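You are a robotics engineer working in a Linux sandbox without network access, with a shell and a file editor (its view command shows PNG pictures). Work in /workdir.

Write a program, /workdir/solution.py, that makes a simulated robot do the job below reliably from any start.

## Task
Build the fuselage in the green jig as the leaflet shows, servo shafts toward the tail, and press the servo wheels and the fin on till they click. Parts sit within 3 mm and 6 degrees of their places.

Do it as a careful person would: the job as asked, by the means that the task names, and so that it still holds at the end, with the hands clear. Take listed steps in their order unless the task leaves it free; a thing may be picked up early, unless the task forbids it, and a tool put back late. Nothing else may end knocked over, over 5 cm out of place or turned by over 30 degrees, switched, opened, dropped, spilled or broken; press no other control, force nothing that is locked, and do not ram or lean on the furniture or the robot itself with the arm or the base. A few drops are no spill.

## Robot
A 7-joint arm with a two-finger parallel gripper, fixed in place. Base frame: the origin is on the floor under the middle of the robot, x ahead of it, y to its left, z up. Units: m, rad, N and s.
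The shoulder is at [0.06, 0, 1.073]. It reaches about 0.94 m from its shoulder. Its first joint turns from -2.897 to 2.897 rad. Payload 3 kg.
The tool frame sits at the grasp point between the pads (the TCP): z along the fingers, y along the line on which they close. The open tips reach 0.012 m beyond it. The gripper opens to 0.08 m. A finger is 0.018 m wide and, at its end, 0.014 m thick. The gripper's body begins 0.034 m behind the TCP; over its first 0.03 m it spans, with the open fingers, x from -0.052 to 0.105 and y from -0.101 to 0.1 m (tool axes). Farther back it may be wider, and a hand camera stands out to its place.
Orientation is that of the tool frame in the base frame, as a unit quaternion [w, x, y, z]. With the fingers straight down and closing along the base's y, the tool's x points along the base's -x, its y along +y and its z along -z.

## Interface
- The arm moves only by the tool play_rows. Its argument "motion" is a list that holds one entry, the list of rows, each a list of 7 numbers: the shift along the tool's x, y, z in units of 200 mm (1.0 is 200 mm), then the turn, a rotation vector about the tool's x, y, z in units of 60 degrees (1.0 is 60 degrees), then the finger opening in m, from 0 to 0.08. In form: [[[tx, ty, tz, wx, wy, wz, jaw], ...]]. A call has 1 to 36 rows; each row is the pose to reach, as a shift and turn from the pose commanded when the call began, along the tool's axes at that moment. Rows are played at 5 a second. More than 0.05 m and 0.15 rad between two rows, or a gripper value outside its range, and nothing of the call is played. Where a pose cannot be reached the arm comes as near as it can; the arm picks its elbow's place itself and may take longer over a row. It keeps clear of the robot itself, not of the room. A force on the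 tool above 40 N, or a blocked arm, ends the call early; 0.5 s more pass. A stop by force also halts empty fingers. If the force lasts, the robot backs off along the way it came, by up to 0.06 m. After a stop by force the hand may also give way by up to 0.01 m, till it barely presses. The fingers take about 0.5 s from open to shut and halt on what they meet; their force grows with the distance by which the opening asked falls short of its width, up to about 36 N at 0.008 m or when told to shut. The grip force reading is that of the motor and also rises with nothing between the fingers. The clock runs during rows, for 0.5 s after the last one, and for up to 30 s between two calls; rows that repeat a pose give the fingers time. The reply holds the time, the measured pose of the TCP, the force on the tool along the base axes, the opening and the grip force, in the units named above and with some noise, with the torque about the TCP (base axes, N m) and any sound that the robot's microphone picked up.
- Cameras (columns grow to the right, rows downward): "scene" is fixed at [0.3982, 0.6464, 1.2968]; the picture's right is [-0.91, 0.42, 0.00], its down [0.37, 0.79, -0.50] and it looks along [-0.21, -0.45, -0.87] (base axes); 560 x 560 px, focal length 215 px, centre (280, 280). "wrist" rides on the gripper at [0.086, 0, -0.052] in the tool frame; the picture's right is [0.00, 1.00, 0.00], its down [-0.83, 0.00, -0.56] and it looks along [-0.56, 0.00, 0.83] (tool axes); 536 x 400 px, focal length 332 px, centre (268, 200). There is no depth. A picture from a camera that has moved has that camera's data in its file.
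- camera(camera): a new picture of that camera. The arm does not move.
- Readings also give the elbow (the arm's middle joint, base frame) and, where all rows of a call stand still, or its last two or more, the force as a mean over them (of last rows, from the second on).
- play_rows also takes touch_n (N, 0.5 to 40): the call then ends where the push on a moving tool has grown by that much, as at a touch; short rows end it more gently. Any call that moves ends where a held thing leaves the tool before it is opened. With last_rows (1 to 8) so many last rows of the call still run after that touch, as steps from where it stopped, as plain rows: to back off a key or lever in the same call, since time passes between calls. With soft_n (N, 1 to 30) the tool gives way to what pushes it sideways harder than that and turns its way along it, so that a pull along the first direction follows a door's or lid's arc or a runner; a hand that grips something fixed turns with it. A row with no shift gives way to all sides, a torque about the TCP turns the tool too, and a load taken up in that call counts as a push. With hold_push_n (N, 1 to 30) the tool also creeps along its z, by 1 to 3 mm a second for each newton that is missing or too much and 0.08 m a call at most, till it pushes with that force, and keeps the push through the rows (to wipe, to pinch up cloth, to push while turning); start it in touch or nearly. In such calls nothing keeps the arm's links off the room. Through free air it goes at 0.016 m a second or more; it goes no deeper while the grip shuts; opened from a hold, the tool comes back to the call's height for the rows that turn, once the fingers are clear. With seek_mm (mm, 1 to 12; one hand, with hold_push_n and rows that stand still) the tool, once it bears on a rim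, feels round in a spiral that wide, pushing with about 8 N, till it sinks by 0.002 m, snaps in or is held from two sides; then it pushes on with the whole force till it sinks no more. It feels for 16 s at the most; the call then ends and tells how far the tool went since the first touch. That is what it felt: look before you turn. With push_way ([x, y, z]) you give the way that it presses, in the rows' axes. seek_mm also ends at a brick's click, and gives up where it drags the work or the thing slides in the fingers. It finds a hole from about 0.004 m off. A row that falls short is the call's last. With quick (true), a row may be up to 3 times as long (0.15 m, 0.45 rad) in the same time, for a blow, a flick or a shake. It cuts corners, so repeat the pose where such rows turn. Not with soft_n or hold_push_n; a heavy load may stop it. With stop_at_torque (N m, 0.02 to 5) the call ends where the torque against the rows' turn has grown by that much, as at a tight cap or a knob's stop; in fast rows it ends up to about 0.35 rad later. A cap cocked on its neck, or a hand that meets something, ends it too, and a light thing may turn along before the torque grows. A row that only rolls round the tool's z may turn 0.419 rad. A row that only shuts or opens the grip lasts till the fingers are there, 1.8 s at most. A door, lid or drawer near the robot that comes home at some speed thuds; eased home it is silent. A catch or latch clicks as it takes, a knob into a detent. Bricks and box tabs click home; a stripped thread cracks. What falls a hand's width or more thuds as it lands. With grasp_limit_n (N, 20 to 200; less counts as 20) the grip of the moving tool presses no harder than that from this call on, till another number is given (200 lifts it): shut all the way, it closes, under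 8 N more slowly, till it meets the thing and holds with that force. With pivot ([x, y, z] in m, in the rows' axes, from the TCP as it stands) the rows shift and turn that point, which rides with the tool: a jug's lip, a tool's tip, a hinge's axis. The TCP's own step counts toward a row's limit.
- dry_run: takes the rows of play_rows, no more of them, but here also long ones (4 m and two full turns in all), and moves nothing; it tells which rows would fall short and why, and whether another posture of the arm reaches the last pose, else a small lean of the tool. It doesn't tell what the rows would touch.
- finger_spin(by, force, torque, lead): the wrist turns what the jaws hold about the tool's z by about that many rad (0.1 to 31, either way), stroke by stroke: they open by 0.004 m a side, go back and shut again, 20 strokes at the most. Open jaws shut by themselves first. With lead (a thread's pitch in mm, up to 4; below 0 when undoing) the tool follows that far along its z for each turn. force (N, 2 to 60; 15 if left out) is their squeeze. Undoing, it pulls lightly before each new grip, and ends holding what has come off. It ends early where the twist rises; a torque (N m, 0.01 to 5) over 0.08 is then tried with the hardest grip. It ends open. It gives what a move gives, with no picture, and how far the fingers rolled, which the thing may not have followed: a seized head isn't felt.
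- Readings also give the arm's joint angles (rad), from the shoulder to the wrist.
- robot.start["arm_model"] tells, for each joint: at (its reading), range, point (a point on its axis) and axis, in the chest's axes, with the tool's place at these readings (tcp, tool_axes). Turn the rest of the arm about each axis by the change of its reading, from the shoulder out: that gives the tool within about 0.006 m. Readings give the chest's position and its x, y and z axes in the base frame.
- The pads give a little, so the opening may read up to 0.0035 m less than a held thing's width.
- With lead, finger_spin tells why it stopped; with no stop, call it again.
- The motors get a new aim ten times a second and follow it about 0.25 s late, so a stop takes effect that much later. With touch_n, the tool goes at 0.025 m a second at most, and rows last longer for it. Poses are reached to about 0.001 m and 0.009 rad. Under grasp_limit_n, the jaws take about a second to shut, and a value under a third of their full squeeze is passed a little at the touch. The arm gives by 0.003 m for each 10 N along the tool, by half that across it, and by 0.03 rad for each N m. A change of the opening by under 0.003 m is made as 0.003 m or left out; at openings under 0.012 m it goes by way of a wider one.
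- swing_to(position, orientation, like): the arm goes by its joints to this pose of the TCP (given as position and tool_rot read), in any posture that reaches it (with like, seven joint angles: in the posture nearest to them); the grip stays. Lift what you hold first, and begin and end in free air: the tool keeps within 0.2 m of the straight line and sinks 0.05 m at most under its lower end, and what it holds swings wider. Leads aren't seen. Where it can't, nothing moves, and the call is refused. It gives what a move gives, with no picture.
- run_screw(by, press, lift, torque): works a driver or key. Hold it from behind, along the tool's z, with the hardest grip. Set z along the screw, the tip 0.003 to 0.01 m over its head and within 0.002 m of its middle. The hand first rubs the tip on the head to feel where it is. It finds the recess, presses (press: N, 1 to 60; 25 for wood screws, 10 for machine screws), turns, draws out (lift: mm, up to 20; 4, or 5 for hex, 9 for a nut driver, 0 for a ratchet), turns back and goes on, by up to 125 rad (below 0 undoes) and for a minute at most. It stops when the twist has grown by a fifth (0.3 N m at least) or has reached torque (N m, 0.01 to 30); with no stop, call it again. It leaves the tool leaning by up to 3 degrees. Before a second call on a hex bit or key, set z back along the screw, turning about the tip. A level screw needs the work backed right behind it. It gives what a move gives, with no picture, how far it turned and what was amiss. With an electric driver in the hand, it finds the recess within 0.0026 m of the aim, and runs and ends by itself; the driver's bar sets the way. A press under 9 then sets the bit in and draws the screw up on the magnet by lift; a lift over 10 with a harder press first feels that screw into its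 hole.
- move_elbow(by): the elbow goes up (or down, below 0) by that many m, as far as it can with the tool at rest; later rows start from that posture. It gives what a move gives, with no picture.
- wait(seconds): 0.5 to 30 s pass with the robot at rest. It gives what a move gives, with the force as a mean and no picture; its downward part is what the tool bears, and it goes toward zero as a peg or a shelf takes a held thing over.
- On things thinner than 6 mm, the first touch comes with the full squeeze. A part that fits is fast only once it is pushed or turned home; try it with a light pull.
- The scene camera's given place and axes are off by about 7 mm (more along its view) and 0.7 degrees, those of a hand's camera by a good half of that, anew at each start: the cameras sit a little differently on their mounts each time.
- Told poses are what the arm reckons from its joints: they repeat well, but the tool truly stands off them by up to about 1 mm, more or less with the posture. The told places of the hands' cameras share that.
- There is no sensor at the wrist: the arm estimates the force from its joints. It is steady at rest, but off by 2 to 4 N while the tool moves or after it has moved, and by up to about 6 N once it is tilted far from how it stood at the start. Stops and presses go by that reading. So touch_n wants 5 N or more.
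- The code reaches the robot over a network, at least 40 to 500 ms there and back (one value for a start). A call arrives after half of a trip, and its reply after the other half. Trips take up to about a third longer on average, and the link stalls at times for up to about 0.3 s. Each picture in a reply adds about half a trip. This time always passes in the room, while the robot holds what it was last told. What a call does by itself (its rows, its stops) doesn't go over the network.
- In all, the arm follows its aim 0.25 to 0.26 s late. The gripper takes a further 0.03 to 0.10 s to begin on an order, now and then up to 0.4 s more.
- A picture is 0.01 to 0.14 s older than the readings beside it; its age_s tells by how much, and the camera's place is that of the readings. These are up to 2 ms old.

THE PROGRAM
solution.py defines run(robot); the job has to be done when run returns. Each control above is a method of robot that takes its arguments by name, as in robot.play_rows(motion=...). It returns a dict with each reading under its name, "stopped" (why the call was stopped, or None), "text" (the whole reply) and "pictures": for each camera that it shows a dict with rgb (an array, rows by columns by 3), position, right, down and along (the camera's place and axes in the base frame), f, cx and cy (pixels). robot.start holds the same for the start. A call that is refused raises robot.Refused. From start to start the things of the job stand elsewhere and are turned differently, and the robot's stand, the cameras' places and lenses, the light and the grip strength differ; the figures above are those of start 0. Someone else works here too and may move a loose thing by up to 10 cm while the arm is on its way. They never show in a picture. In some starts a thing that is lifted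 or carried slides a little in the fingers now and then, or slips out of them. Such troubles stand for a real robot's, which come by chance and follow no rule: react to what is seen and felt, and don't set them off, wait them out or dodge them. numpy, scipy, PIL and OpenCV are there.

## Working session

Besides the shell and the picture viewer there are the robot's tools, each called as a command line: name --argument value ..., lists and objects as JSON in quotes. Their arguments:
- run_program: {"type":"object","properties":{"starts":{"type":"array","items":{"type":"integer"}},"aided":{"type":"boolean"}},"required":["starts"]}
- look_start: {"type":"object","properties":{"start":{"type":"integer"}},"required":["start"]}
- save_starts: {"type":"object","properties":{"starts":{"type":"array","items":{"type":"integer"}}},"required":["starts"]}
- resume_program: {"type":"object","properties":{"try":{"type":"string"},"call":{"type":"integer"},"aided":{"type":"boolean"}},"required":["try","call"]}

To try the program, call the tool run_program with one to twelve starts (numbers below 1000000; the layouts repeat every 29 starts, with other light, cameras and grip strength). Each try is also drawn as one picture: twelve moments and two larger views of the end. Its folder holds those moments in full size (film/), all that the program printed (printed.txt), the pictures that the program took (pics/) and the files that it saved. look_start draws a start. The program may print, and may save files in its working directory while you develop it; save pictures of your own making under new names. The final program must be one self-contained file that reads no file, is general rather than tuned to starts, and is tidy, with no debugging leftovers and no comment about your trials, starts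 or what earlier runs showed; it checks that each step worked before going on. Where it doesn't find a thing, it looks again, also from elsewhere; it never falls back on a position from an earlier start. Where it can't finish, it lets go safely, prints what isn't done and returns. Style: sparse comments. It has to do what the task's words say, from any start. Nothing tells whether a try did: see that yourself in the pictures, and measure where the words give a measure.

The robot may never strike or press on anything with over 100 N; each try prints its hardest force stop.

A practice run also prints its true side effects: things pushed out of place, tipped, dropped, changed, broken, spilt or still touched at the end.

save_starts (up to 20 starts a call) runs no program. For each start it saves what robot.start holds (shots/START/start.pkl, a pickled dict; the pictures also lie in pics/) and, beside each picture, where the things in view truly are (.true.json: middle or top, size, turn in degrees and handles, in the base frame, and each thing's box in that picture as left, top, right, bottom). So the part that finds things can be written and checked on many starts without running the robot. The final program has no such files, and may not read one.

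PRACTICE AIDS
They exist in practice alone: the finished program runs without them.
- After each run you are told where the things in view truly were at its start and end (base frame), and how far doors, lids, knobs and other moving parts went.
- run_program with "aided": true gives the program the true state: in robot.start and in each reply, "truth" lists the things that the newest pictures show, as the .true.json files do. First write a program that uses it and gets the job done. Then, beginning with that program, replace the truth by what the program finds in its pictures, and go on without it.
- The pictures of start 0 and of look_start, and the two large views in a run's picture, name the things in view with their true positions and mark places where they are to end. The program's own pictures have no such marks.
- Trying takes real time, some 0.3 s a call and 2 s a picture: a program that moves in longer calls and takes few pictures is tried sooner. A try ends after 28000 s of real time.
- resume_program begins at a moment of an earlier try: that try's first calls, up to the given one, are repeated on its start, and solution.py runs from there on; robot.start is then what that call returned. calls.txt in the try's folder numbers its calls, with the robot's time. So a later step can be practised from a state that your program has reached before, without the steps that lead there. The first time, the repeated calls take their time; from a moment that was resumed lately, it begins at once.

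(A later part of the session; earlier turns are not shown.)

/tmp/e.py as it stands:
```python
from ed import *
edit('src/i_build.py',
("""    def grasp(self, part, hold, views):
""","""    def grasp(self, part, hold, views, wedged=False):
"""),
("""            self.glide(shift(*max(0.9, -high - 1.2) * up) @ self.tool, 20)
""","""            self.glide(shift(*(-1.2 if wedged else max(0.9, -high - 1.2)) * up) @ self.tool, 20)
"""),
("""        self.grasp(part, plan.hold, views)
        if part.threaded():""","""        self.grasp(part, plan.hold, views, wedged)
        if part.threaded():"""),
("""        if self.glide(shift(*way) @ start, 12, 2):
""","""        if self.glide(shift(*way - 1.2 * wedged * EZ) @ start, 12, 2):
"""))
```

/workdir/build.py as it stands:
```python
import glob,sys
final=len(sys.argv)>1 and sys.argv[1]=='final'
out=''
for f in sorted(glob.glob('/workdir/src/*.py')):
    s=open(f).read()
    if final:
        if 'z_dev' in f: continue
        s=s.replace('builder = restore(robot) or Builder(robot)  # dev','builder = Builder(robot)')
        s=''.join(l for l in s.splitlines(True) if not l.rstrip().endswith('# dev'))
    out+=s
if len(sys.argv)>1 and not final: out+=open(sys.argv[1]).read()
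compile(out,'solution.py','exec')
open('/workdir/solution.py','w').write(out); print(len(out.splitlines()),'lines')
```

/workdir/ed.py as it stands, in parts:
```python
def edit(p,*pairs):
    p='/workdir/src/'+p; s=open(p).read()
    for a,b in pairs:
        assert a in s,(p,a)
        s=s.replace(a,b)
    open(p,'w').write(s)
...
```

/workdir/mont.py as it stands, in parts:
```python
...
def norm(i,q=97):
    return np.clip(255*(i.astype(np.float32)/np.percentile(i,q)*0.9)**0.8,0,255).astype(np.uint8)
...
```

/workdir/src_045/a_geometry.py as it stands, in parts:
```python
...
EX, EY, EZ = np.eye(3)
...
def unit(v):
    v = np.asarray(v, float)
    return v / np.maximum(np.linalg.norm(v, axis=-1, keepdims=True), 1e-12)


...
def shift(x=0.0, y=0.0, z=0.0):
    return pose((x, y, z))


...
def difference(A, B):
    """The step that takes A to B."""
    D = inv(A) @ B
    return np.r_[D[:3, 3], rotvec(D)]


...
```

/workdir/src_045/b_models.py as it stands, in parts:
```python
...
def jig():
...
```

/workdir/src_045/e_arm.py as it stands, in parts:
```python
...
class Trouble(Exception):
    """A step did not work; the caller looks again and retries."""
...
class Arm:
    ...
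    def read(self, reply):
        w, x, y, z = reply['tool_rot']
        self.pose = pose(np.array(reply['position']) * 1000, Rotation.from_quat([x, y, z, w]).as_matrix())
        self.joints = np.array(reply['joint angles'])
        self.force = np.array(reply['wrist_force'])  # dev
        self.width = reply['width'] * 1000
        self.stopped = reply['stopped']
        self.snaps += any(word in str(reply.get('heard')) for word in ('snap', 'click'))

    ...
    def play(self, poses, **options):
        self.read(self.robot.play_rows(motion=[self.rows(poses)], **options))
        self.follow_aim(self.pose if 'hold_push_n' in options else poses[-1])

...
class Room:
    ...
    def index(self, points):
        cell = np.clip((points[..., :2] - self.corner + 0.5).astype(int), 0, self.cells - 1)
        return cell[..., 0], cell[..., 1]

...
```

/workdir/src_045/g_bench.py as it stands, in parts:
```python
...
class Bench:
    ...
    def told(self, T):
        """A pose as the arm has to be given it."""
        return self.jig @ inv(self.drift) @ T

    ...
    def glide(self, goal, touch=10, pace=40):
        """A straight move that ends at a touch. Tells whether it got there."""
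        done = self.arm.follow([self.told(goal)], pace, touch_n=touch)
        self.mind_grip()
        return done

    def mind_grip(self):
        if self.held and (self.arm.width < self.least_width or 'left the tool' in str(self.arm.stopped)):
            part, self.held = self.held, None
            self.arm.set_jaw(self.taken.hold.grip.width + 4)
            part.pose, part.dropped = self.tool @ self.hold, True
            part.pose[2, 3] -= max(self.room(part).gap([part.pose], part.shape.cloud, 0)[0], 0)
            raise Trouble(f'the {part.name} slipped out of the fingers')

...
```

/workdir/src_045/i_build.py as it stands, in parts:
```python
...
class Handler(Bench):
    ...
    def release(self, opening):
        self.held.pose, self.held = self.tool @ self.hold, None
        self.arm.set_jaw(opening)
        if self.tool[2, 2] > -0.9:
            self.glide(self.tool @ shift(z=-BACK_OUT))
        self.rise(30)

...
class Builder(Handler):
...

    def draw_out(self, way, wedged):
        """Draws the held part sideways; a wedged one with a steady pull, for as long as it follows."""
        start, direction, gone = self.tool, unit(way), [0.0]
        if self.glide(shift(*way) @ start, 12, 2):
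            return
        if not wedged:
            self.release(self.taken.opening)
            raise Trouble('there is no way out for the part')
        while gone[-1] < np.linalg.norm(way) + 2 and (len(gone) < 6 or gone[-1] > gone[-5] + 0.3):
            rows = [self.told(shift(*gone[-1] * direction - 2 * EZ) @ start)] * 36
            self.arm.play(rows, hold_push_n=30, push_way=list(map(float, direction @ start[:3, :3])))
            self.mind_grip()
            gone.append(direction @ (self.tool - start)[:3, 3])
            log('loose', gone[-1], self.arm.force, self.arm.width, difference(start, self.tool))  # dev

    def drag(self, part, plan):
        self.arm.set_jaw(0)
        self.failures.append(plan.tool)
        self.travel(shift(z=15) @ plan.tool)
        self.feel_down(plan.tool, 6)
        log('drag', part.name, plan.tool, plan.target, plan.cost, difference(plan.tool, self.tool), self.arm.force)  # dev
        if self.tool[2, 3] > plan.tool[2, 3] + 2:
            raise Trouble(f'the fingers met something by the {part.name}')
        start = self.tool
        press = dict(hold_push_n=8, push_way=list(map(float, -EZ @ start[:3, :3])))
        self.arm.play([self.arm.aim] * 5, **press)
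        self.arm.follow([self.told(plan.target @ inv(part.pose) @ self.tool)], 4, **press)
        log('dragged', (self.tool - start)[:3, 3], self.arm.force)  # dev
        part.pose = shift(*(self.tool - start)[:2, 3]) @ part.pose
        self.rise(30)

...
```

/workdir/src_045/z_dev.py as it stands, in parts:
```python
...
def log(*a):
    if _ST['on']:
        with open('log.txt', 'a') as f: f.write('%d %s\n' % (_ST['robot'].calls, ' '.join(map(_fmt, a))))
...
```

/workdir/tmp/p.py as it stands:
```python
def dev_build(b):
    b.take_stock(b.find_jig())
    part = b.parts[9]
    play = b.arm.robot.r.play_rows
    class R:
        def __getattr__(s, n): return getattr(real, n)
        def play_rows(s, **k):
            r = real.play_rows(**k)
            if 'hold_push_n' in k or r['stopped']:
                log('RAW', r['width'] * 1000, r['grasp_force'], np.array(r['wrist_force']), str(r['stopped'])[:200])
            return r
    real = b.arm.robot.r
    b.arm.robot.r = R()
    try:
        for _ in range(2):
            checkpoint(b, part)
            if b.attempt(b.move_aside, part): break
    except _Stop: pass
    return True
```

run_program --starts '[297,152]'

```text
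start 297: the program ran to its end; ended at 508 s after 124 calls; force stops 7, the hardest at 44 N; side effects: none; picture: runs/047_start297/film.png
truly, at the start (base frame, m): forked former middle [0.292, 0.641, 0.781], turned 45.0 degrees; firewall middle [0.371, 0.562, 0.772], turned 45.0 degrees; low former middle [0.45, 0.483, 0.768], turned 45.0 degrees; window former middle [0.53, 0.404, 0.781], turned 45.0 degrees; nose hatch middle [0.624, 0.341, 0.754], turned -45.0 degrees; wing dowel middle [0.433, 0.181, 0.759], turned 45.0 degrees; wing dowel middle [0.461, 0.21, 0.759], turned 45.0 degrees; fuselage side middle [0.171, 0.334, 0.779], turned -45.0 degrees; fuselage side middle [0.203, 0.366, 0.779], turned -45.0 degrees; tail boom middle [0.225, 0.502, 0.77], turned -60.0 degrees; tailplane middle [0.388, 0.106, 0.754], turned 43.0 degrees; micro servo middle [0.502, 0.137, 0.756], turned -129.0 degrees; micro servo middle [0.469, -0.012, 0.756], turned -103.0 degrees; small battery middle [0.653, 0.06, 0.76], turned -159.0 degrees; receiver middle [0.819, 0.383, 0.761], turned -40.0 degrees; servo plate middle [0.569, 0.221, 0.757], turned 129.0 degrees
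truly, at the end (base frame, m): forked former middle [0.292, 0.641, 0.781], turned 45.0 degrees; firewall middle [0.371, 0.562, 0.772], turned 45.0 degrees; low former middle [0.45, 0.483, 0.768], turned 45.0 degrees; window former middle [0.53, 0.404, 0.781], turned 45.0 degrees; nose hatch middle [0.624, 0.341, 0.754], turned -45.0 degrees; wing dowel middle [0.433, 0.181, 0.759], turned 45.0 degrees; wing dowel middle [0.461, 0.21, 0.759], turned 45.0 degrees; fuselage side middle [0.171, 0.334, 0.779], turned -45.0 degrees; fuselage side middle [0.203, 0.366, 0.779], turned -45.0 degrees; tail boom middle [0.225, 0.502, 0.77], turned -60.0 degrees; tailplane middle [0.388, 0.106, 0.754], turned 43.0 degrees; micro servo middle [0.502, 0.137, 0.756], turned -129.0 degrees; micro servo middle [0.469, -0.012, 0.756], turned -103.0 degrees; small battery middle [0.653, 0.06, 0.76], turned -159.0 degrees; receiver middle [0.819, 0.383, 0.761], turned -40.0 degrees; servo plate middle [0.094, 0.556, 0.741], turned 45.0 degrees

start 152: the program ran to its end; ended at 533 s after 122 calls; force stops 5, the hardest at 42 N; side effects: none; picture: runs/047_start152/film.png
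truly, at the start (base frame, m): forked former middle [0.292, 0.641, 0.781], turned 45.0 degrees; firewall middle [0.371, 0.562, 0.772], turned 45.0 degrees; low former middle [0.45, 0.483, 0.768], turned 45.0 degrees; window former middle [0.53, 0.404, 0.781], turned 45.0 degrees; nose hatch middle [0.624, 0.341, 0.754], turned -45.0 degrees; wing dowel middle [0.433, 0.181, 0.759], turned 45.0 degrees; wing dowel middle [0.461, 0.21, 0.759], turned 45.0 degrees; fuselage side middle [0.171, 0.334, 0.779], turned -45.0 degrees; fuselage side middle [0.203, 0.366, 0.779], turned -45.0 degrees; tail boom middle [0.225, 0.502, 0.77], turned -60.0 degrees; tailplane middle [0.388, 0.106, 0.754], turned 43.0 degrees; micro servo middle [0.502, 0.137, 0.756], turned -129.0 degrees; micro servo middle [0.469, -0.012, 0.756], turned -103.0 degrees; small battery middle [0.653, 0.06, 0.76], turned -159.0 degrees; receiver middle [0.819, 0.383, 0.761], turned -40.0 degrees; servo plate middle [0.569, 0.221, 0.757], turned 129.0 degrees
truly, at the end (base frame, m): forked former middle [0.292, 0.641, 0.781], turned 45.0 degrees; firewall middle [0.371, 0.562, 0.772], turned 45.0 degrees; low former middle [0.45, 0.483, 0.768], turned 45.0 degrees; window former middle [0.53, 0.404, 0.781], turned 45.0 degrees; nose hatch middle [0.624, 0.341, 0.754], turned -45.0 degrees; wing dowel middle [0.433, 0.181, 0.759], turned 45.0 degrees; wing dowel middle [0.461, 0.21, 0.759], turned 45.0 degrees; fuselage side middle [0.171, 0.334, 0.779], turned -45.0 degrees; fuselage side middle [0.203, 0.366, 0.779], turned -45.0 degrees; tail boom middle [0.225, 0.502, 0.77], turned -60.0 degrees; tailplane middle [0.388, 0.106, 0.754], turned 43.0 degrees; micro servo middle [0.502, 0.137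, 0.756], turned -129.0 degrees; micro servo middle [0.469, -0.012, 0.756], turned -103.0 degrees; small battery middle [0.653, 0.06, 0.76], turned -159.0 degrees; receiver middle [0.819, 0.383, 0.761], turned -40.0 degrees; servo plate middle [0.094, 0.556, 0.741], turned 15.0 degrees
```

```bash
cd /workdir; for s in 297 152; do echo == $s; sed -n '/===== 9/,$p' runs/047_start$s/log.txt | grep -v "drift\|!!" | cut -c1-130 | awk '/loose/{n++; if(n%4!=1) next} /RAW/{ if ($0 ~ /None/) next} {print}'; done
```

```text
== 297
43 ===== 9 servo plate clock 75.60 cpu 29.37 real 58.01
50 find servo plate (478.5 3.5 16.9|-5.8 -0.8 0.3) 0.70 0.86 0.88 2
50 aside servo plate (-95.0 -95.0 1.5|90.0 0.0 0.0) (0.0 -20.0 12.1|-90.0 0.0 180.0) 52 66.00 66.00 False [50.0, 0.0, 0.0] 6.08 9.
57 pre-grasp 0.72 0.76 [-0.0 0.1 0.0|-0.2 -0.3 -0.1]
59 RAW 66.10 0.10 [-0.8, 0.2, 1.0] stopped in row 12: the force on the tool changed by as much as was asked; the commanded pose no
59 down True True 28.68 [-0.8, 0.2, 1.0] [-0.2 -0.4 -0.3|-0.1 0.2 0.2]
62 gripped 50.50 52 [-1.0, -0.4, -0.2] [0.2 -0.1 -0.2|-0.1 0.1 -0.0]
63 RAW 50.50 45.00 [-1.0, 0.2, 0.1] stopped in row 5: the force on the tool changed by as much as was asked; the commanded pose no
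64 loose 0.71 [-25.7, 16.1, 6.9] 50.50 [0.2 0.7 0.3|0.3 -0.2 -0.1]
68 loose 2.48 [-25.9, 15.8, 20.1] 50.90 [0.9 2.4 0.6|0.3 0.1 -0.1]
70 RAW 50.50 45.00 [-5.6, 0.0, 3.2] stopped in row 8: the force on the tool passed its limit at 41 N (the readings are from after 
72 loose 3.96 [-25.1, 16.2, 10.7] 50.90 [1.4 3.8 0.8|0.5 -0.1 -0.0]
76 loose 4.81 [-24.5, 20.5, 19.8] 50.90 [1.5 4.7 0.4|0.0 -0.1 -0.3]
78 RAW 50.50 44.90 [-4.5, 0.0, 2.7] stopped in row 5: the force on the tool passed its limit at 44 N (the readings are from after 
80 loose 6.37 [-22.3, 19.3, 9.9] 50.90 [1.8 6.2 0.9|0.8 0.3 0.0]
84 loose 6.86 [-19.4, 23.6, 18.2] 50.90 [1.8 6.7 0.4|-0.1 0.1 -0.3]
85 RAW 50.50 45.10 [-4.6, 1.8, 1.5] stopped in row 5: the force on the tool passed its limit at 41 N (the readings are from after 
88 loose 8.91 [-22.3, 22.5, 12.7] 50.90 [2.2 8.7 0.6|0.5 -0.1 0.1]
92 RAW 50.90 44.50 [-5.1, 3.7, 0.7] stopped in row 8: the force on the tool passed its limit at 43 N (the readings are from after 
92 loose 12.09 [-5.1, 3.7, 0.7] 50.90 [2.1 11.9 0.8|0.5 0.0 0.3]
96 loose 14.29 [-20.1, 23.4, 13.2] 50.90 [2.9 14.1 0.5|-0.0 0.4 -0.1]
100 RAW 50.50 44.90 [-5.4, 1.5, 1.5] stopped in row 3: the force on the tool passed its limit at 42 N (the readings are from after
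100 loose 15.77 [-5.4, 1.5, 1.5] 50.50 [2.8 15.6 0.3|-0.0 0.1 0.3]
104 loose 19.09 [-19.8, 24.2, 16.8] 50.90 [3.1 18.9 0.8|0.3 0.2 -0.1]
107 RAW 50.50 44.80 [-4.3, 2.7, 1.2] stopped in row 18: the force on the tool passed its limit at 40 N (the readings are from afte
108 loose 21.50 [-22.7, 17.8, 9.1] 50.50 [3.3 21.3 0.9|0.7 -0.1 -0.0]
112 loose 25.10 [-18.9, 22.0, 20.4] 50.50 [3.5 24.9 0.9|0.3 0.2 0.4]
113 RAW 50.50 44.70 [-5.4, -6.1, 21.2] stopped in row 7: the force on the tool passed its limit at 40 N (the readings are from aft
120   firm 0.27 0.58 slid 0.76 0.81 2.58
120 in hand True [0.4 -0.6 -2.6|-2.7 -0.3 -0.4]
122 RAW 50.50 44.80 [0.4, 1.9, 0.0] stopped in row 10: the force on the tool changed by as much as was asked; the commanded pose n
122 set down [-0.1 0.2 2.9|0.2 0.3 -0.0]
== 152
42 ===== 9 servo plate clock 81.70 cpu 30.88 real 59.80
49 find servo plate (478.4 3.6 16.9|-5.8 -0.7 0.1) 0.54 0.88 0.74 2
49 aside servo plate (-95.0 -95.0 1.5|60.0 0.0 0.0) (0.0 -20.0 12.1|-90.0 0.0 180.0) 52 66.00 66.00 False [50.0, 0.0, 0.0] 6.08 9.
56 pre-grasp 0.61 0.80 [-0.1 -0.1 -0.0|0.0 -0.2 -0.2]
58 RAW 66.00 0.10 [-1.3, 0.4, 1.0] stopped in row 12: the force on the tool changed by as much as was asked; the commanded pose no
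58 down True True 28.85 [-1.3, 0.4, 1.0] [0.0 -0.7 -0.3|-0.5 -0.1 0.3]
61 gripped 51.00 52 [-1.7, 1.0, 0.6] [0.4 -0.4 0.5|-0.3 -0.0 0.1]
62 RAW 51.00 29.70 [-1.9, 1.0, 0.7] stopped in row 5: the force on the tool changed by as much as was asked; the commanded pose no
63 loose 1.06 [-24.4, 18.6, 7.4] 51.00 [0.5 1.0 1.2|0.7 -0.5 0.1]
67 loose 2.54 [-24.7, 18.8, 12.8] 51.00 [0.7 2.5 0.9|0.0 0.0 -0.1]
71 loose 3.60 [-21.9, 20.9, 18.7] 51.00 [1.0 3.5 1.0|0.1 -0.1 -0.0]
75 RAW 51.00 30.40 [-4.6, 1.5, 3.0] stopped in row 4: the force on the tool passed its limit at 40 N (the readings are from after 
75 loose 4.24 [-4.6, 1.5, 3.0] 51.00 [1.0 4.2 1.1|0.4 0.0 0.1]
79 loose 6.08 [-23.9, 20.9, 9.7] 51.00 [1.3 6.0 1.2|0.1 -0.1 -0.0]
83 loose 7.21 [-18.8, 24.5, 15.8] 51.00 [1.3 7.1 1.1|-0.1 0.2 -0.1]
87 RAW 51.30 29.60 [-6.1, 0.7, 3.2] stopped in row 3: the force on the tool passed its limit at 42 N (the readings are from after 
87 loose 8.70 [-6.1, 0.7, 3.2] 51.30 [1.1 8.6 1.2|0.4 0.0 0.5]
91 loose 12.80 [-21.6, 19.7, 10.8] 51.30 [1.9 12.7 0.9|0.2 0.1 -0.1]
95 loose 14.49 [-22.0, 21.3, 20.9] 51.30 [2.2 14.3 1.1|-0.1 0.1 -0.1]
99 RAW 51.00 29.80 [-5.3, -0.1, 2.6] stopped in row 2: the force on the tool passed its limit at 41 N (the readings are from after
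99 loose 15.98 [-5.3, -0.1, 2.6] 51.00 [2.0 15.8 1.2|0.4 0.0 0.4]
103 loose 19.51 [-22.4, 21.2, 12.8] 51.00 [3.0 19.3 1.0|-0.0 0.1 0.0]
107 loose 22.20 [-20.5, 24.7, 21.0] 51.00 [2.7 22.0 1.2|0.2 0.2 0.3]
109 RAW 51.00 29.80 [-6.2, 0.9, 3.2] stopped in row 27: the force on the tool passed its limit at 40 N (the readings are from afte
111 RAW 50.70 29.90 [-0.8, 1.0, 2.5] stopped in row 12: the force on the tool passed its limit at 40 N (the readings are from afte
111 loose 35.43 [-0.8, 1.0, 2.5] 50.70 [4.0 35.2 1.0|-0.1 0.1 -0.6]
118   firm 0.15 0.44 slid 0.65 0.79 3.30
118 in hand True [-0.2 -0.8 -3.3|-2.9 -0.1 0.1]
120 RAW 50.70 30.20 [-2.9, 0.5, 1.8] stopped in row 10: the force on the tool changed by as much as was asked; the commanded pose 
120 set down [-0.8 0.1 2.2|0.0 0.1 -0.2]
```

```bash
cd /workdir; sed -i "s#edit('src/i_build.py'#edit('i_build.py'#" /tmp/e.py; PYTHONPATH=. python3 /tmp/e.py; sed -n 1,60p src/g_bench.py; grep -n "\.force" src/*.py | grep -v "# dev"
```

```text
# ---------------------------------------------------------------- moving and looking

# target x and y, distance, azimuth from the robot's side, tilt
SURVEY = [(235, 0, 430, 0, 10), (0, -110, 340, -35, 25), (-40, 110, 380, 20, 15), (200, 150, 380, -20, 25),
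          (230, -120, 330, 50, 8), (450, -100, 330, -55, 35), (600, -110, 330, 10, 5), (600, 120, 360, -25, 30),
          (430, 190, 380, 10, 20), (520, 0, 330, 60, 35), (150, 0, 330, 0, 45)]
REVIEW = [(70, 0, 240, -40, 35), (135, 0, 250, 0, 0), (200, 0, 230, 0, 35), (220, 0, 230, 60, 20),
          (440, 0, 250, -30, 35), (235, 0, 430, 0, 10)]
LEAFLET_GROUND = np.array([(x, y, min(270, (y - 170) * 1.8)) for x in range(-120, 500, 6) for y in range(170, 430, 6)])


def camera_toward(target, distance, azimuth, tilt):
    axes = turn(EZ, azimuth) @ turn(EY, tilt) @ pose(axes=np.array([-EY, -EX, -EZ]).T)
    return pose(target) @ axes @ shift(z=-distance)


def paths(start, goal, yaw, count=40):
    """Ways from one pose to another, straight and bowed, that turn about the vertical by roughly the yaw."""
    spin = math.atan2(goal[1, 1], goal[0, 1]) - math.atan2(start[1, 1], start[0, 1])
    spin += 2 * math.pi * round((yaw - spin) / (2 * math.pi))
    tilt = rotvec(start[:3, :3].T @ rotation(-spin * EZ) @ goal[:3, :3])
    s = np.linspace(0, 1, count)[:, None]
    bows = [np.zeros(3), *(size * turn(EZ, a)[:3, 0] for size in (60, 140) for a in range(0, 360, 60))]
    for bow, (first, last) in itertools.product(bows, ((0, 1), (0, 0.55), (0.45, 1))):
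        share = np.clip((s - first) / (last - first), 0, 1)
        path = np.tile(np.eye(4), (count, 1, 1))
        path[:, :3, :3] = (Rotation.from_rotvec(share * spin * EZ).as_matrix() @ start[:3, :3]
                           @ Rotation.from_rotvec(share * tilt).as_matrix())
        path[:, :3, 3] = start[:3, 3] + s * (goal - start)[:3, 3] + np.sin(math.pi * s) * bow
        yield path


class Bench:
    """What is known of the table, and the hand's moves over it, in the jig's frame."""

    def __init__(self, robot):
        self.arm = Arm(robot)
        self.parts = kit()
        pictures = robot.start['pictures']
        self.mount = inv(self.arm.pose) @ camera_pose(pictures['wrist'])
        self.jig, _ = spot_jig([View(p, camera_pose(p)) for p in pictures.values()])
        self.drift = np.eye(4)
        self.leaflet = None
        self.failures, self.setbacks = [], 0
        self.held = self.hold = self.grasped = self.least_width = self.taken = None

    @property
    def tool(self):
        return self.drift @ inv(self.jig) @ self.arm.pose

    def told(self, T):
        """A pose as the arm has to be given it."""
        return self.jig @ inv(self.drift) @ T

    def known(self, *without):
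        return [p for p in self.parts if p.pose is not None and p is not self.held and p not in without]

    def loose_bodies(self, *without):
```

```bash
cd /workdir; cat > /tmp/e.py <<'EOF'
from ed import *
edit('e_arm.py', ("""        self.force = np.array(reply['wrist_force'])  # dev
""","""        self.force = np.array(reply['wrist_force'])
"""))
s=open('/workdir/src/i_build.py').read()
a=s.index('    def draw_out('); b=s.index('    def drag(')
s=s[:a]+'''    def draw_out(self, way, wedged):
        """Draws the held part sideways; a wedged one with a steady pull, for as long as it follows."""
        start, direction, gone = self.tool, unit(way), [0.0]
        if self.glide(shift(*way) @ start, 12, 2):
            return
        while wedged and (len(gone) < 9 or gone[-1] > gone[-8] + 0.3):
            lack = 33 * direction - 8 * EZ + self.arm.force @ self.jig[:3, :3]
            self.arm.play([self.told(shift(*GIVE * lack) @ self.tool)] * 36)
            self.mind_grip()
            gone.append(direction @ (self.tool - start)[:3, 3])
            log('loose', gone[-1], self.arm.force @ self.jig[:3, :3], self.arm.width, difference(start, self.tool))  # dev
            if gone[-1] > np.linalg.norm(way) and gone[-1] > gone[-2] + 2:
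                return
        self.release(self.taken.opening)
        raise Trouble('there is no way out for the part')

'''+s[b:]
open('/workdir/src/i_build.py','w').write(s)
EOF
PYTHONPATH=. python3 /tmp/e.py; sed -n 1,10p src/i_build.py
```

```text
# ---------------------------------------------------------------- building

SQUARING = ((252, 68), (39, 63))
DOWEL_ON_SIDE = 85
BODY = (*FORMERS, 'side', 'servo plate', 'servo', 'servo wheel')
NEEDS_SQUARE = ('boom', 'servo plate', 'dowel', 'hatch')
```

```bash
cd /workdir; cat > /tmp/e.py <<'EOF'
from ed import *
s=open('/workdir/src/i_build.py').read()
a=s.index('    def draw_out('); b=s.index('    def drag(')
s=s[:a]+'''    def draw_out(self, way, wedged):
        """Draws the held part sideways; a wedged one with a steady pull, for as long as it follows."""
        start, direction, gone = self.tool, unit(way), [0.0]
        if self.glide(shift(*way) @ start, 12, 2):
            return
        if not wedged:
            self.release(self.taken.opening)
            raise Trouble('there is no way out for the part')
        while len(gone) < 9 or gone[-1] > gone[-8] + 0.3:
            lack = 33 * direction - 8 * EZ + self.arm.force @ self.jig[:3, :3]
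            self.arm.play([self.told(shift(*MM_PER_NEWTON * lack) @ self.tool)] * 36)
            self.mind_grip()
            gone.append(direction @ (self.tool - start)[:3, 3])
            log('loose', gone[-1], self.arm.force @ self.jig[:3, :3], self.arm.width, difference(start, self.tool))  # dev
            if gone[-1] > np.linalg.norm(way) and gone[-1] > gone[-2] + 2.5:
                return

'''+s[b:]
s=s.replace("DOWEL_ON_SIDE = 85\n","DOWEL_ON_SIDE = 85\nMM_PER_NEWTON = 0.12\n")
open('/workdir/src/i_build.py','w').write(s)
EOF
PYTHONPATH=. python3 /tmp/e.py; python3 build.py tmp/p.py; diff -r src src_045
```

```text
2898 lines
diff -r src/e_arm.py src_045/e_arm.py
88c88
<         self.force = np.array(reply['wrist_force'])
---
>         self.force = np.array(reply['wrist_force'])  # dev
diff -r src/i_build.py src_045/i_build.py
7d6
< MM_PER_NEWTON = 0.12
180c179
<     def grasp(self, part, hold, views, wedged=False):
---
>     def grasp(self, part, hold, views):
206c205
<             self.glide(shift(*(-1.2 if wedged else max(0.9, -high - 1.2)) * up) @ self.tool, 20)
---
>             self.glide(shift(*max(0.9, -high - 1.2) * up) @ self.tool, 20)
408c407
<         self.grasp(part, plan.hold, views, wedged)
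---
>         self.grasp(part, plan.hold, views)
437,439c436,438
<         while len(gone) < 9 or gone[-1] > gone[-8] + 0.3:
<             lack = 33 * direction - 8 * EZ + self.arm.force @ self.jig[:3, :3]
<             self.arm.play([self.told(shift(*MM_PER_NEWTON * lack) @ self.tool)] * 36)
---
>         while gone[-1] < np.linalg.norm(way) + 2 and (len(gone) < 6 or gone[-1] > gone[-5] + 0.3):
>             rows = [self.told(shift(*gone[-1] * direction - 2 * EZ) @ start)] * 36
>             self.arm.play(rows, hold_push_n=30, push_way=list(map(float, direction @ start[:3, :3])))
442,444c441
<             log('loose', gone[-1], self.arm.force @ self.jig[:3, :3], self.arm.width, difference(start, self.tool))  # dev
<             if gone[-1] > np.linalg.norm(way) and gone[-1] > gone[-2] + 2.5:
<                 return
---
>             log('loose', gone[-1], self.arm.force, self.arm.width, difference(start, self.tool))  # dev
```

```bash
cd /workdir; cat > /tmp/e.py <<'EOF'
from ed import *
edit('i_build.py', ("""            lack = 33 * direction - 8 * EZ + self.arm.force @ self.jig[:3, :3]
            self.arm.play([self.told(shift(*MM_PER_NEWTON * lack) @ self.tool)] * 36)
""","""            lack = self.jig[:3, :3] @ (33 * direction - 8 * EZ) + self.arm.force
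            self.arm.play([shift(*MM_PER_NEWTON * lack) @ self.arm.aim] * 36)
"""))
EOF
PYTHONPATH=. python3 /tmp/e.py && python3 build.py tmp/p.py
```

```text
2898 lines
```

run_program --starts '[297,152]'

```text
start 297: the program ran to its end; ended at 478 s after 115 calls; force stops 0; side effects: none; picture: runs/048_start297/film.png
truly, at the start (base frame, m): forked former middle [0.292, 0.641, 0.781], turned 45.0 degrees; firewall middle [0.371, 0.562, 0.772], turned 45.0 degrees; low former middle [0.45, 0.483, 0.768], turned 45.0 degrees; window former middle [0.53, 0.404, 0.781], turned 45.0 degrees; nose hatch middle [0.624, 0.341, 0.754], turned -45.0 degrees; wing dowel middle [0.433, 0.181, 0.759], turned 45.0 degrees; wing dowel middle [0.461, 0.21, 0.759], turned 45.0 degrees; fuselage side middle [0.171, 0.334, 0.779], turned -45.0 degrees; fuselage side middle [0.203, 0.366, 0.779], turned -45.0 degrees; tail boom middle [0.225, 0.502, 0.77], turned -60.0 degrees; tailplane middle [0.388, 0.106, 0.754], turned 43.0 degrees; micro servo middle [0.502, 0.137, 0.756], turned -129.0 degrees; micro servo middle [0.469, -0.012, 0.756], turned -103.0 degrees; small battery middle [0.653, 0.06, 0.76], turned -159.0 degrees; receiver middle [0.819, 0.383, 0.761], turned -40.0 degrees; servo plate middle [0.569, 0.221, 0.757], turned 129.0 degrees
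truly, at the end (base frame, m): forked former middle [0.292, 0.641, 0.781], turned 45.0 degrees; firewall middle [0.371, 0.562, 0.772], turned 45.0 degrees; low former middle [0.45, 0.483, 0.768], turned 45.0 degrees; window former middle [0.53, 0.404, 0.781], turned 45.0 degrees; nose hatch middle [0.624, 0.341, 0.754], turned -45.0 degrees; wing dowel middle [0.433, 0.181, 0.759], turned 45.0 degrees; wing dowel middle [0.461, 0.21, 0.759], turned 45.0 degrees; fuselage side middle [0.171, 0.334, 0.779], turned -45.0 degrees; fuselage side middle [0.203, 0.366, 0.779], turned -45.0 degrees; tail boom middle [0.225, 0.502, 0.77], turned -60.0 degrees; tailplane middle [0.388, 0.106, 0.754], turned 43.0 degrees; micro servo middle [0.502, 0.137, 0.756], turned -129.0 degrees; micro servo middle [0.469, -0.012, 0.756], turned -103.0 degrees; small battery middle [0.653, 0.06, 0.76], turned -159.0 degrees; receiver middle [0.819, 0.383, 0.761], turned -40.0 degrees; servo plate middle [0.095, 0.557, 0.741], turned 15.0 degrees

start 152: the program ran to its end; ended at 508 s after 116 calls; force stops 0; side effects: none; picture: runs/048_start152/film.png
truly, at the start (base frame, m): forked former middle [0.292, 0.641, 0.781], turned 45.0 degrees; firewall middle [0.371, 0.562, 0.772], turned 45.0 degrees; low former middle [0.45, 0.483, 0.768], turned 45.0 degrees; window former middle [0.53, 0.404, 0.781], turned 45.0 degrees; nose hatch middle [0.624, 0.341, 0.754], turned -45.0 degrees; wing dowel middle [0.433, 0.181, 0.759], turned 45.0 degrees; wing dowel middle [0.461, 0.21, 0.759], turned 45.0 degrees; fuselage side middle [0.171, 0.334, 0.779], turned -45.0 degrees; fuselage side middle [0.203, 0.366, 0.779], turned -45.0 degrees; tail boom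 middle [0.225, 0.502, 0.77], turned -60.0 degrees; tailplane middle [0.388, 0.106, 0.754], turned 43.0 degrees; micro servo middle [0.502, 0.137, 0.756], turned -129.0 degrees; micro servo middle [0.469, -0.012, 0.756], turned -103.0 degrees; small battery middle [0.653, 0.06, 0.76], turned -159.0 degrees; receiver middle [0.819, 0.383, 0.761], turned -40.0 degrees; servo plate middle [0.569, 0.221, 0.757], turned 129.0 degrees
truly, at the end (base frame, m): forked former middle [0.292, 0.641, 0.781], turned 45.0 degrees; firewall middle [0.371, 0.562, 0.772], turned 45.0 degrees; low former middle [0.45, 0.483, 0.768], turned 45.0 degrees; window former middle [0.53, 0.404, 0.781], turned 45.0 degrees; nose hatch middle [0.624, 0.341, 0.754], turned -45.0 degrees; wing dowel middle [0.433, 0.181, 0.759], turned 45.0 degrees; wing dowel middle [0.461, 0.21, 0.759], turned 45.0 degrees; fuselage side middle [0.171, 0.334, 0.779], turned -45.0 degrees; fuselage side middle [0.203, 0.366, 0.779], turned -45.0 degrees; tail boom middle [0.225, 0.502, 0.77], turned -60.0 degrees; tailplane middle [0.388, 0.106, 0.754], turned 43.0 degrees; micro servo middle [0.502, 0.137, 0.756], turned -129.0 degrees; micro servo middle [0.469, -0.012, 0.756], turned -103.0 degrees; small battery middle [0.653, 0.06, 0.76], turned -159.0 degrees; receiver middle [0.819, 0.383, 0.761], turned -40.0 degrees; servo plate middle [0.08, 0.552, 0.741], turned 41.0 degrees
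```

```bash
cd /workdir; for s in 297 152; do echo == $s; sed -n '/===== 9/,$p' runs/048_start$s/log.txt | grep -v "drift\|!!" | cut -c1-120 | awk '/loose/{n++; if(n%4!=1 && n<40) next} /RAW/{ if ($0 ~ /None/) next} {print}'; done
```

```text
== 297
43 ===== 9 servo plate clock 75.60 cpu 27.84 real 56.07
50 find servo plate (478.6 3.5 16.9|-5.8 -0.9 0.2) 0.68 0.85 0.85 2
50 aside servo plate (-95.0 -95.0 1.5|60.0 0.0 0.0) (0.0 -20.0 12.1|-90.0 0.0 180.0) 52 66.00 66.00 False [50.0, 0.0, 0.
57 pre-grasp 0.73 0.76 [-0.0 0.1 0.0|-0.2 0.1 -0.0]
59 RAW 66.10 0.10 [1.2, 2.0, -0.6] stopped in row 12: the force on the tool changed by as much as was asked; the command
59 down True True 28.40 [1.2, 2.0, -0.6] [-0.0 -0.1 -0.6|-0.5 0.1 0.1]
62 gripped 50.50 52 [0.0, 0.4, 3.1] [-0.1 -0.3 -0.5|-0.1 -0.0 -0.0]
63 RAW 50.50 44.10 [1.0, 0.9, 2.5] stopped in row 5: the force on the tool changed by as much as was asked; the commande
64 loose 0.21 [-9.3, -2.6, 7.0] 50.50 [0.1 0.2 0.0|0.2 -0.2 -0.0]
68 loose 1.77 [-23.5, -0.7, 6.7] 50.50 [0.1 1.8 0.4|0.7 -0.2 -0.0]
72 loose 3.75 [-26.4, 0.3, 6.3] 50.90 [0.6 3.7 0.7|1.0 -0.1 -0.0]
76 loose 5.80 [-27.8, 1.5, 7.4] 50.90 [0.9 5.7 0.7|1.0 -0.1 0.1]
80 loose 7.99 [-30.4, 0.8, 8.5] 50.90 [0.6 8.0 0.7|1.0 -0.1 0.1]
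84 loose 11.67 [-26.3, -0.2, 6.2] 50.90 [1.3 11.6 1.2|1.4 -0.1 -0.0]
88 loose 14.78 [-26.2, 0.8, 7.8] 50.90 [1.9 14.7 0.7|0.9 -0.1 0.1]
92 loose 18.10 [-26.6, 0.5, 7.7] 50.90 [2.3 18.0 0.5|0.5 -0.1 -0.0]
96 loose 21.57 [-26.1, 0.6, 7.9] 50.90 [2.8 21.4 0.7|0.5 0.0 0.0]
100 loose 36.56 [-2.6, 0.2, 4.5] 50.50 [2.5 36.5 0.8|0.4 0.0 -0.1]
103 loose 45.18 [-8.1, -1.2, 6.7] 50.50 [4.1 45.0 1.0|0.6 -0.0 -0.4]
104 loose 47.87 [-8.6, 0.1, 7.5] 50.50 [4.5 47.6 1.0|0.6 -0.0 -0.4]
105 loose 50.84 [-8.6, -0.4, 6.9] 50.50 [4.4 50.6 1.1|0.6 -0.0 -0.4]
111   firm 0.25 0.44 slid 0.71 0.75 3.11
111 in hand True [0.3 -0.5 -2.7|-2.5 0.1 -0.1]
113 RAW 50.50 44.40 [0.1, 1.1, -1.1] stopped in row 9: the force on the tool changed by as much as was asked; the comman
113 set down [0.7 0.2 3.0|0.0 0.1 -0.2]
== 152
42 ===== 9 servo plate clock 79.80 cpu 29.15 real 57.40
49 find servo plate (478.4 3.5 16.9|-5.8 -0.7 0.2) 0.54 0.89 0.74 2
49 aside servo plate (-95.0 -110.0 1.5|90.0 0.0 0.0) (0.0 -20.0 12.1|-90.0 0.0 180.0) 52 66.00 66.00 False [50.0, 0.0, 0
56 pre-grasp 0.60 0.79 [-0.1 -0.0 -0.0|-0.1 -0.1 -0.2]
58 RAW 66.00 0.00 [-2.3, 1.4, 1.8] stopped in row 12: the force on the tool changed by as much as was asked; the command
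58 down True True 29.30 [-2.3, 1.4, 1.8] [-0.4 -0.2 0.2|-0.1 -0.1 -0.2]
61 gripped 51.00 52 [-3.0, 0.9, 3.7] [-0.6 -0.1 -0.0|-0.2 -0.1 -0.0]
62 RAW 51.00 29.20 [-2.7, 1.9, 2.9] stopped in row 5: the force on the tool changed by as much as was asked; the command
63 loose 0.28 [-11.0, -2.8, 6.9] 51.00 [0.0 0.3 0.2|0.4 0.0 -0.1]
67 loose 2.12 [-22.9, -0.9, 7.5] 51.00 [-0.1 2.1 0.7|0.9 -0.1 0.0]
71 loose 4.17 [-27.9, -3.3, 10.3] 51.30 [0.4 4.2 0.6|0.8 -0.2 0.0]
75 loose 5.87 [-28.4, -0.2, 7.9] 51.30 [0.4 5.9 0.7|0.8 -0.2 0.3]
79 loose 7.71 [-28.1, 0.1, 7.8] 51.30 [0.9 7.7 0.6|0.8 -0.2 0.3]
83 loose 10.47 [-27.5, 2.2, 4.9] 51.90 [2.5 10.3 0.9|0.8 -0.2 0.1]
87 loose 15.21 [-25.5, 4.2, 7.2] 51.30 [4.7 14.8 0.9|0.9 -0.1 0.4]
91 loose 17.75 [-26.7, 0.2, 8.8] 51.60 [4.8 17.3 0.7|0.5 -0.1 0.4]
95 loose 21.85 [-25.1, 0.3, 8.3] 51.60 [5.4 21.4 0.7|0.5 -0.1 0.4]
99 loose 25.81 [-24.4, 0.5, 8.4] 51.60 [5.5 25.4 0.8|0.5 -0.1 0.4]
102 loose 40.45 [-2.3, -4.7, 5.9] 51.30 [4.7 40.2 0.6|0.0 -0.1 -0.1]
103 loose 41.15 [-7.4, -3.9, 5.8] 51.30 [4.8 40.9 0.7|0.3 -0.0 -0.3]
104 loose 44.69 [-6.7, -2.4, 6.5] 51.30 [4.7 44.4 0.7|0.3 -0.0 -0.1]
105 loose 47.66 [-7.9, -2.8, 6.5] 51.30 [4.7 47.4 0.8|0.3 -0.0 -0.1]
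106 loose 51.12 [-8.1, -2.1, 6.5] 51.30 [5.0 50.9 0.7|0.1 -0.1 -0.1]
112   firm 0.09 0.24 slid 0.19 0.58 6.68
112   pivot 0.19 0.58 (6.54 0.89)
112 in hand False [0.0 -0.7 0.1|0.0 0.0 0.2]
114 RAW 51.30 30.00 [-3.2, 1.0, 0.1] stopped in row 11: the force on the tool changed by as much as was asked; the comma
114 set down [1.0 0.1 -1.5|-0.1 -0.1 0.1]
```

```bash
cd /workdir; python3 build.py final && python3 tmp/unused.py; cp solution.py final_049.py; rm -rf src_049; cp -r src src_049; diff final_045.py final_049.py; ls STOP DROP 2>&1
```

```text
2747 lines
attrs set()
long []
["# log of red over green, of blue over green, and of brightness, all against the table's", '        logs = np.log(small + 6)', '        dx, dy = (cv2.Sobel(np.log(view.smooth + 20), -1, *way) / 8 for way in ((1, 0), (0, 1)))', '            light = np.log(sample(view.smooth[..., 1], view.project(points)) + 10)', '            light = np.log(sample(view.smooth[..., 1], view.project(points)) + 10)', '        spots = [cv2.morphologyEx(np.log(view.smooth.min(2) + 10), cv2.MORPH_BLACKHAT, np.ones((size, size))) for view in views]']
1102a1103
>         self.force = np.array(reply['wrist_force'])
2187a2189
> MM_PER_NEWTON = 0.12
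2352c2354
<     def grasp(self, part, hold, views):
---
>     def grasp(self, part, hold, views, wedged=False):
2374c2376
<             self.glide(shift(*max(0.9, -high - 1.2) * up) @ self.tool, 20)
---
>             self.glide(shift(*(-1.2 if wedged else max(0.9, -high - 1.2)) * up) @ self.tool, 20)
2564c2566
<         self.grasp(part, plan.hold, views)
---
>         self.grasp(part, plan.hold, views, wedged)
2593,2595c2595,2597
<         while gone[-1] < np.linalg.norm(way) + 2 and (len(gone) < 6 or gone[-1] > gone[-5] + 0.3):
<             rows = [self.told(shift(*gone[-1] * direction - 2 * EZ) @ start)] * 36
<             self.arm.play(rows, hold_push_n=30, push_way=list(map(float, direction @ start[:3, :3])))
---
>         while len(gone) < 9 or gone[-1] > gone[-8] + 0.3:
>             lack = self.jig[:3, :3] @ (33 * direction - 8 * EZ) + self.arm.force
>             self.arm.play([shift(*MM_PER_NEWTON * lack) @ self.arm.aim] * 36)
2597a2600,2601
>             if gone[-1] > np.linalg.norm(way) and gone[-1] > gone[-2] + 2.5:
>                 return
ls: cannot access 'STOP': No such file or directory
ls: cannot access 'DROP': No such file or directory
```

```bash
cd /workdir; cat > /tmp/e.py <<'EOF'
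from ed import *
edit('i_build.py', ("""        start, direction, gone = self.tool, unit(way), [0.0]
""","""        start, direction, length, gone = self.tool, unit(way), np.linalg.norm(way), [0.0]
"""),("""        while len(gone) < 9 or gone[-1] > gone[-8] + 0.3:
""","""        while gone[-1] < length + 20 and (len(gone) < 9 or gone[-1] > gone[-8] + 0.3):
"""),("""            if gone[-1] > np.linalg.norm(way) and gone[-1] > gone[-2] + 2.5:
""","""            if gone[-1] > max(length, gone[-2] + 2.5):
"""))
EOF
PYTHONPATH=. python3 /tmp/e.py && python3 build.py final && cp solution.py final_049.py && rm -rf src_049 && cp -r src src_049 && grep -n "def draw_out" -A17 solution.py
```

```text
2747 lines
2587:    def draw_out(self, way, wedged):
2588-        """Draws the held part sideways; a wedged one with a steady pull, for as long as it follows."""
2589-        start, direction, length, gone = self.tool, unit(way), np.linalg.norm(way), [0.0]
2590-        if self.glide(shift(*way) @ start, 12, 2):
2591-            return
2592-        if not wedged:
2593-            self.release(self.taken.opening)
2594-            raise Trouble('there is no way out for the part')
2595-        while gone[-1] < length + 20 and (len(gone) < 9 or gone[-1] > gone[-8] + 0.3):
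2596-            lack = self.jig[:3, :3] @ (33 * direction - 8 * EZ) + self.arm.force
2597-            self.arm.play([shift(*MM_PER_NEWTON * lack) @ self.arm.aim] * 36)
2598-            self.mind_grip()
2599-            gone.append(direction @ (self.tool - start)[:3, 3])
2600-            if gone[-1] > max(length, gone[-2] + 2.5):
2601-                return
2602-
2603-    def drag(self, part, plan):
2604-        self.arm.set_jaw(0)
```

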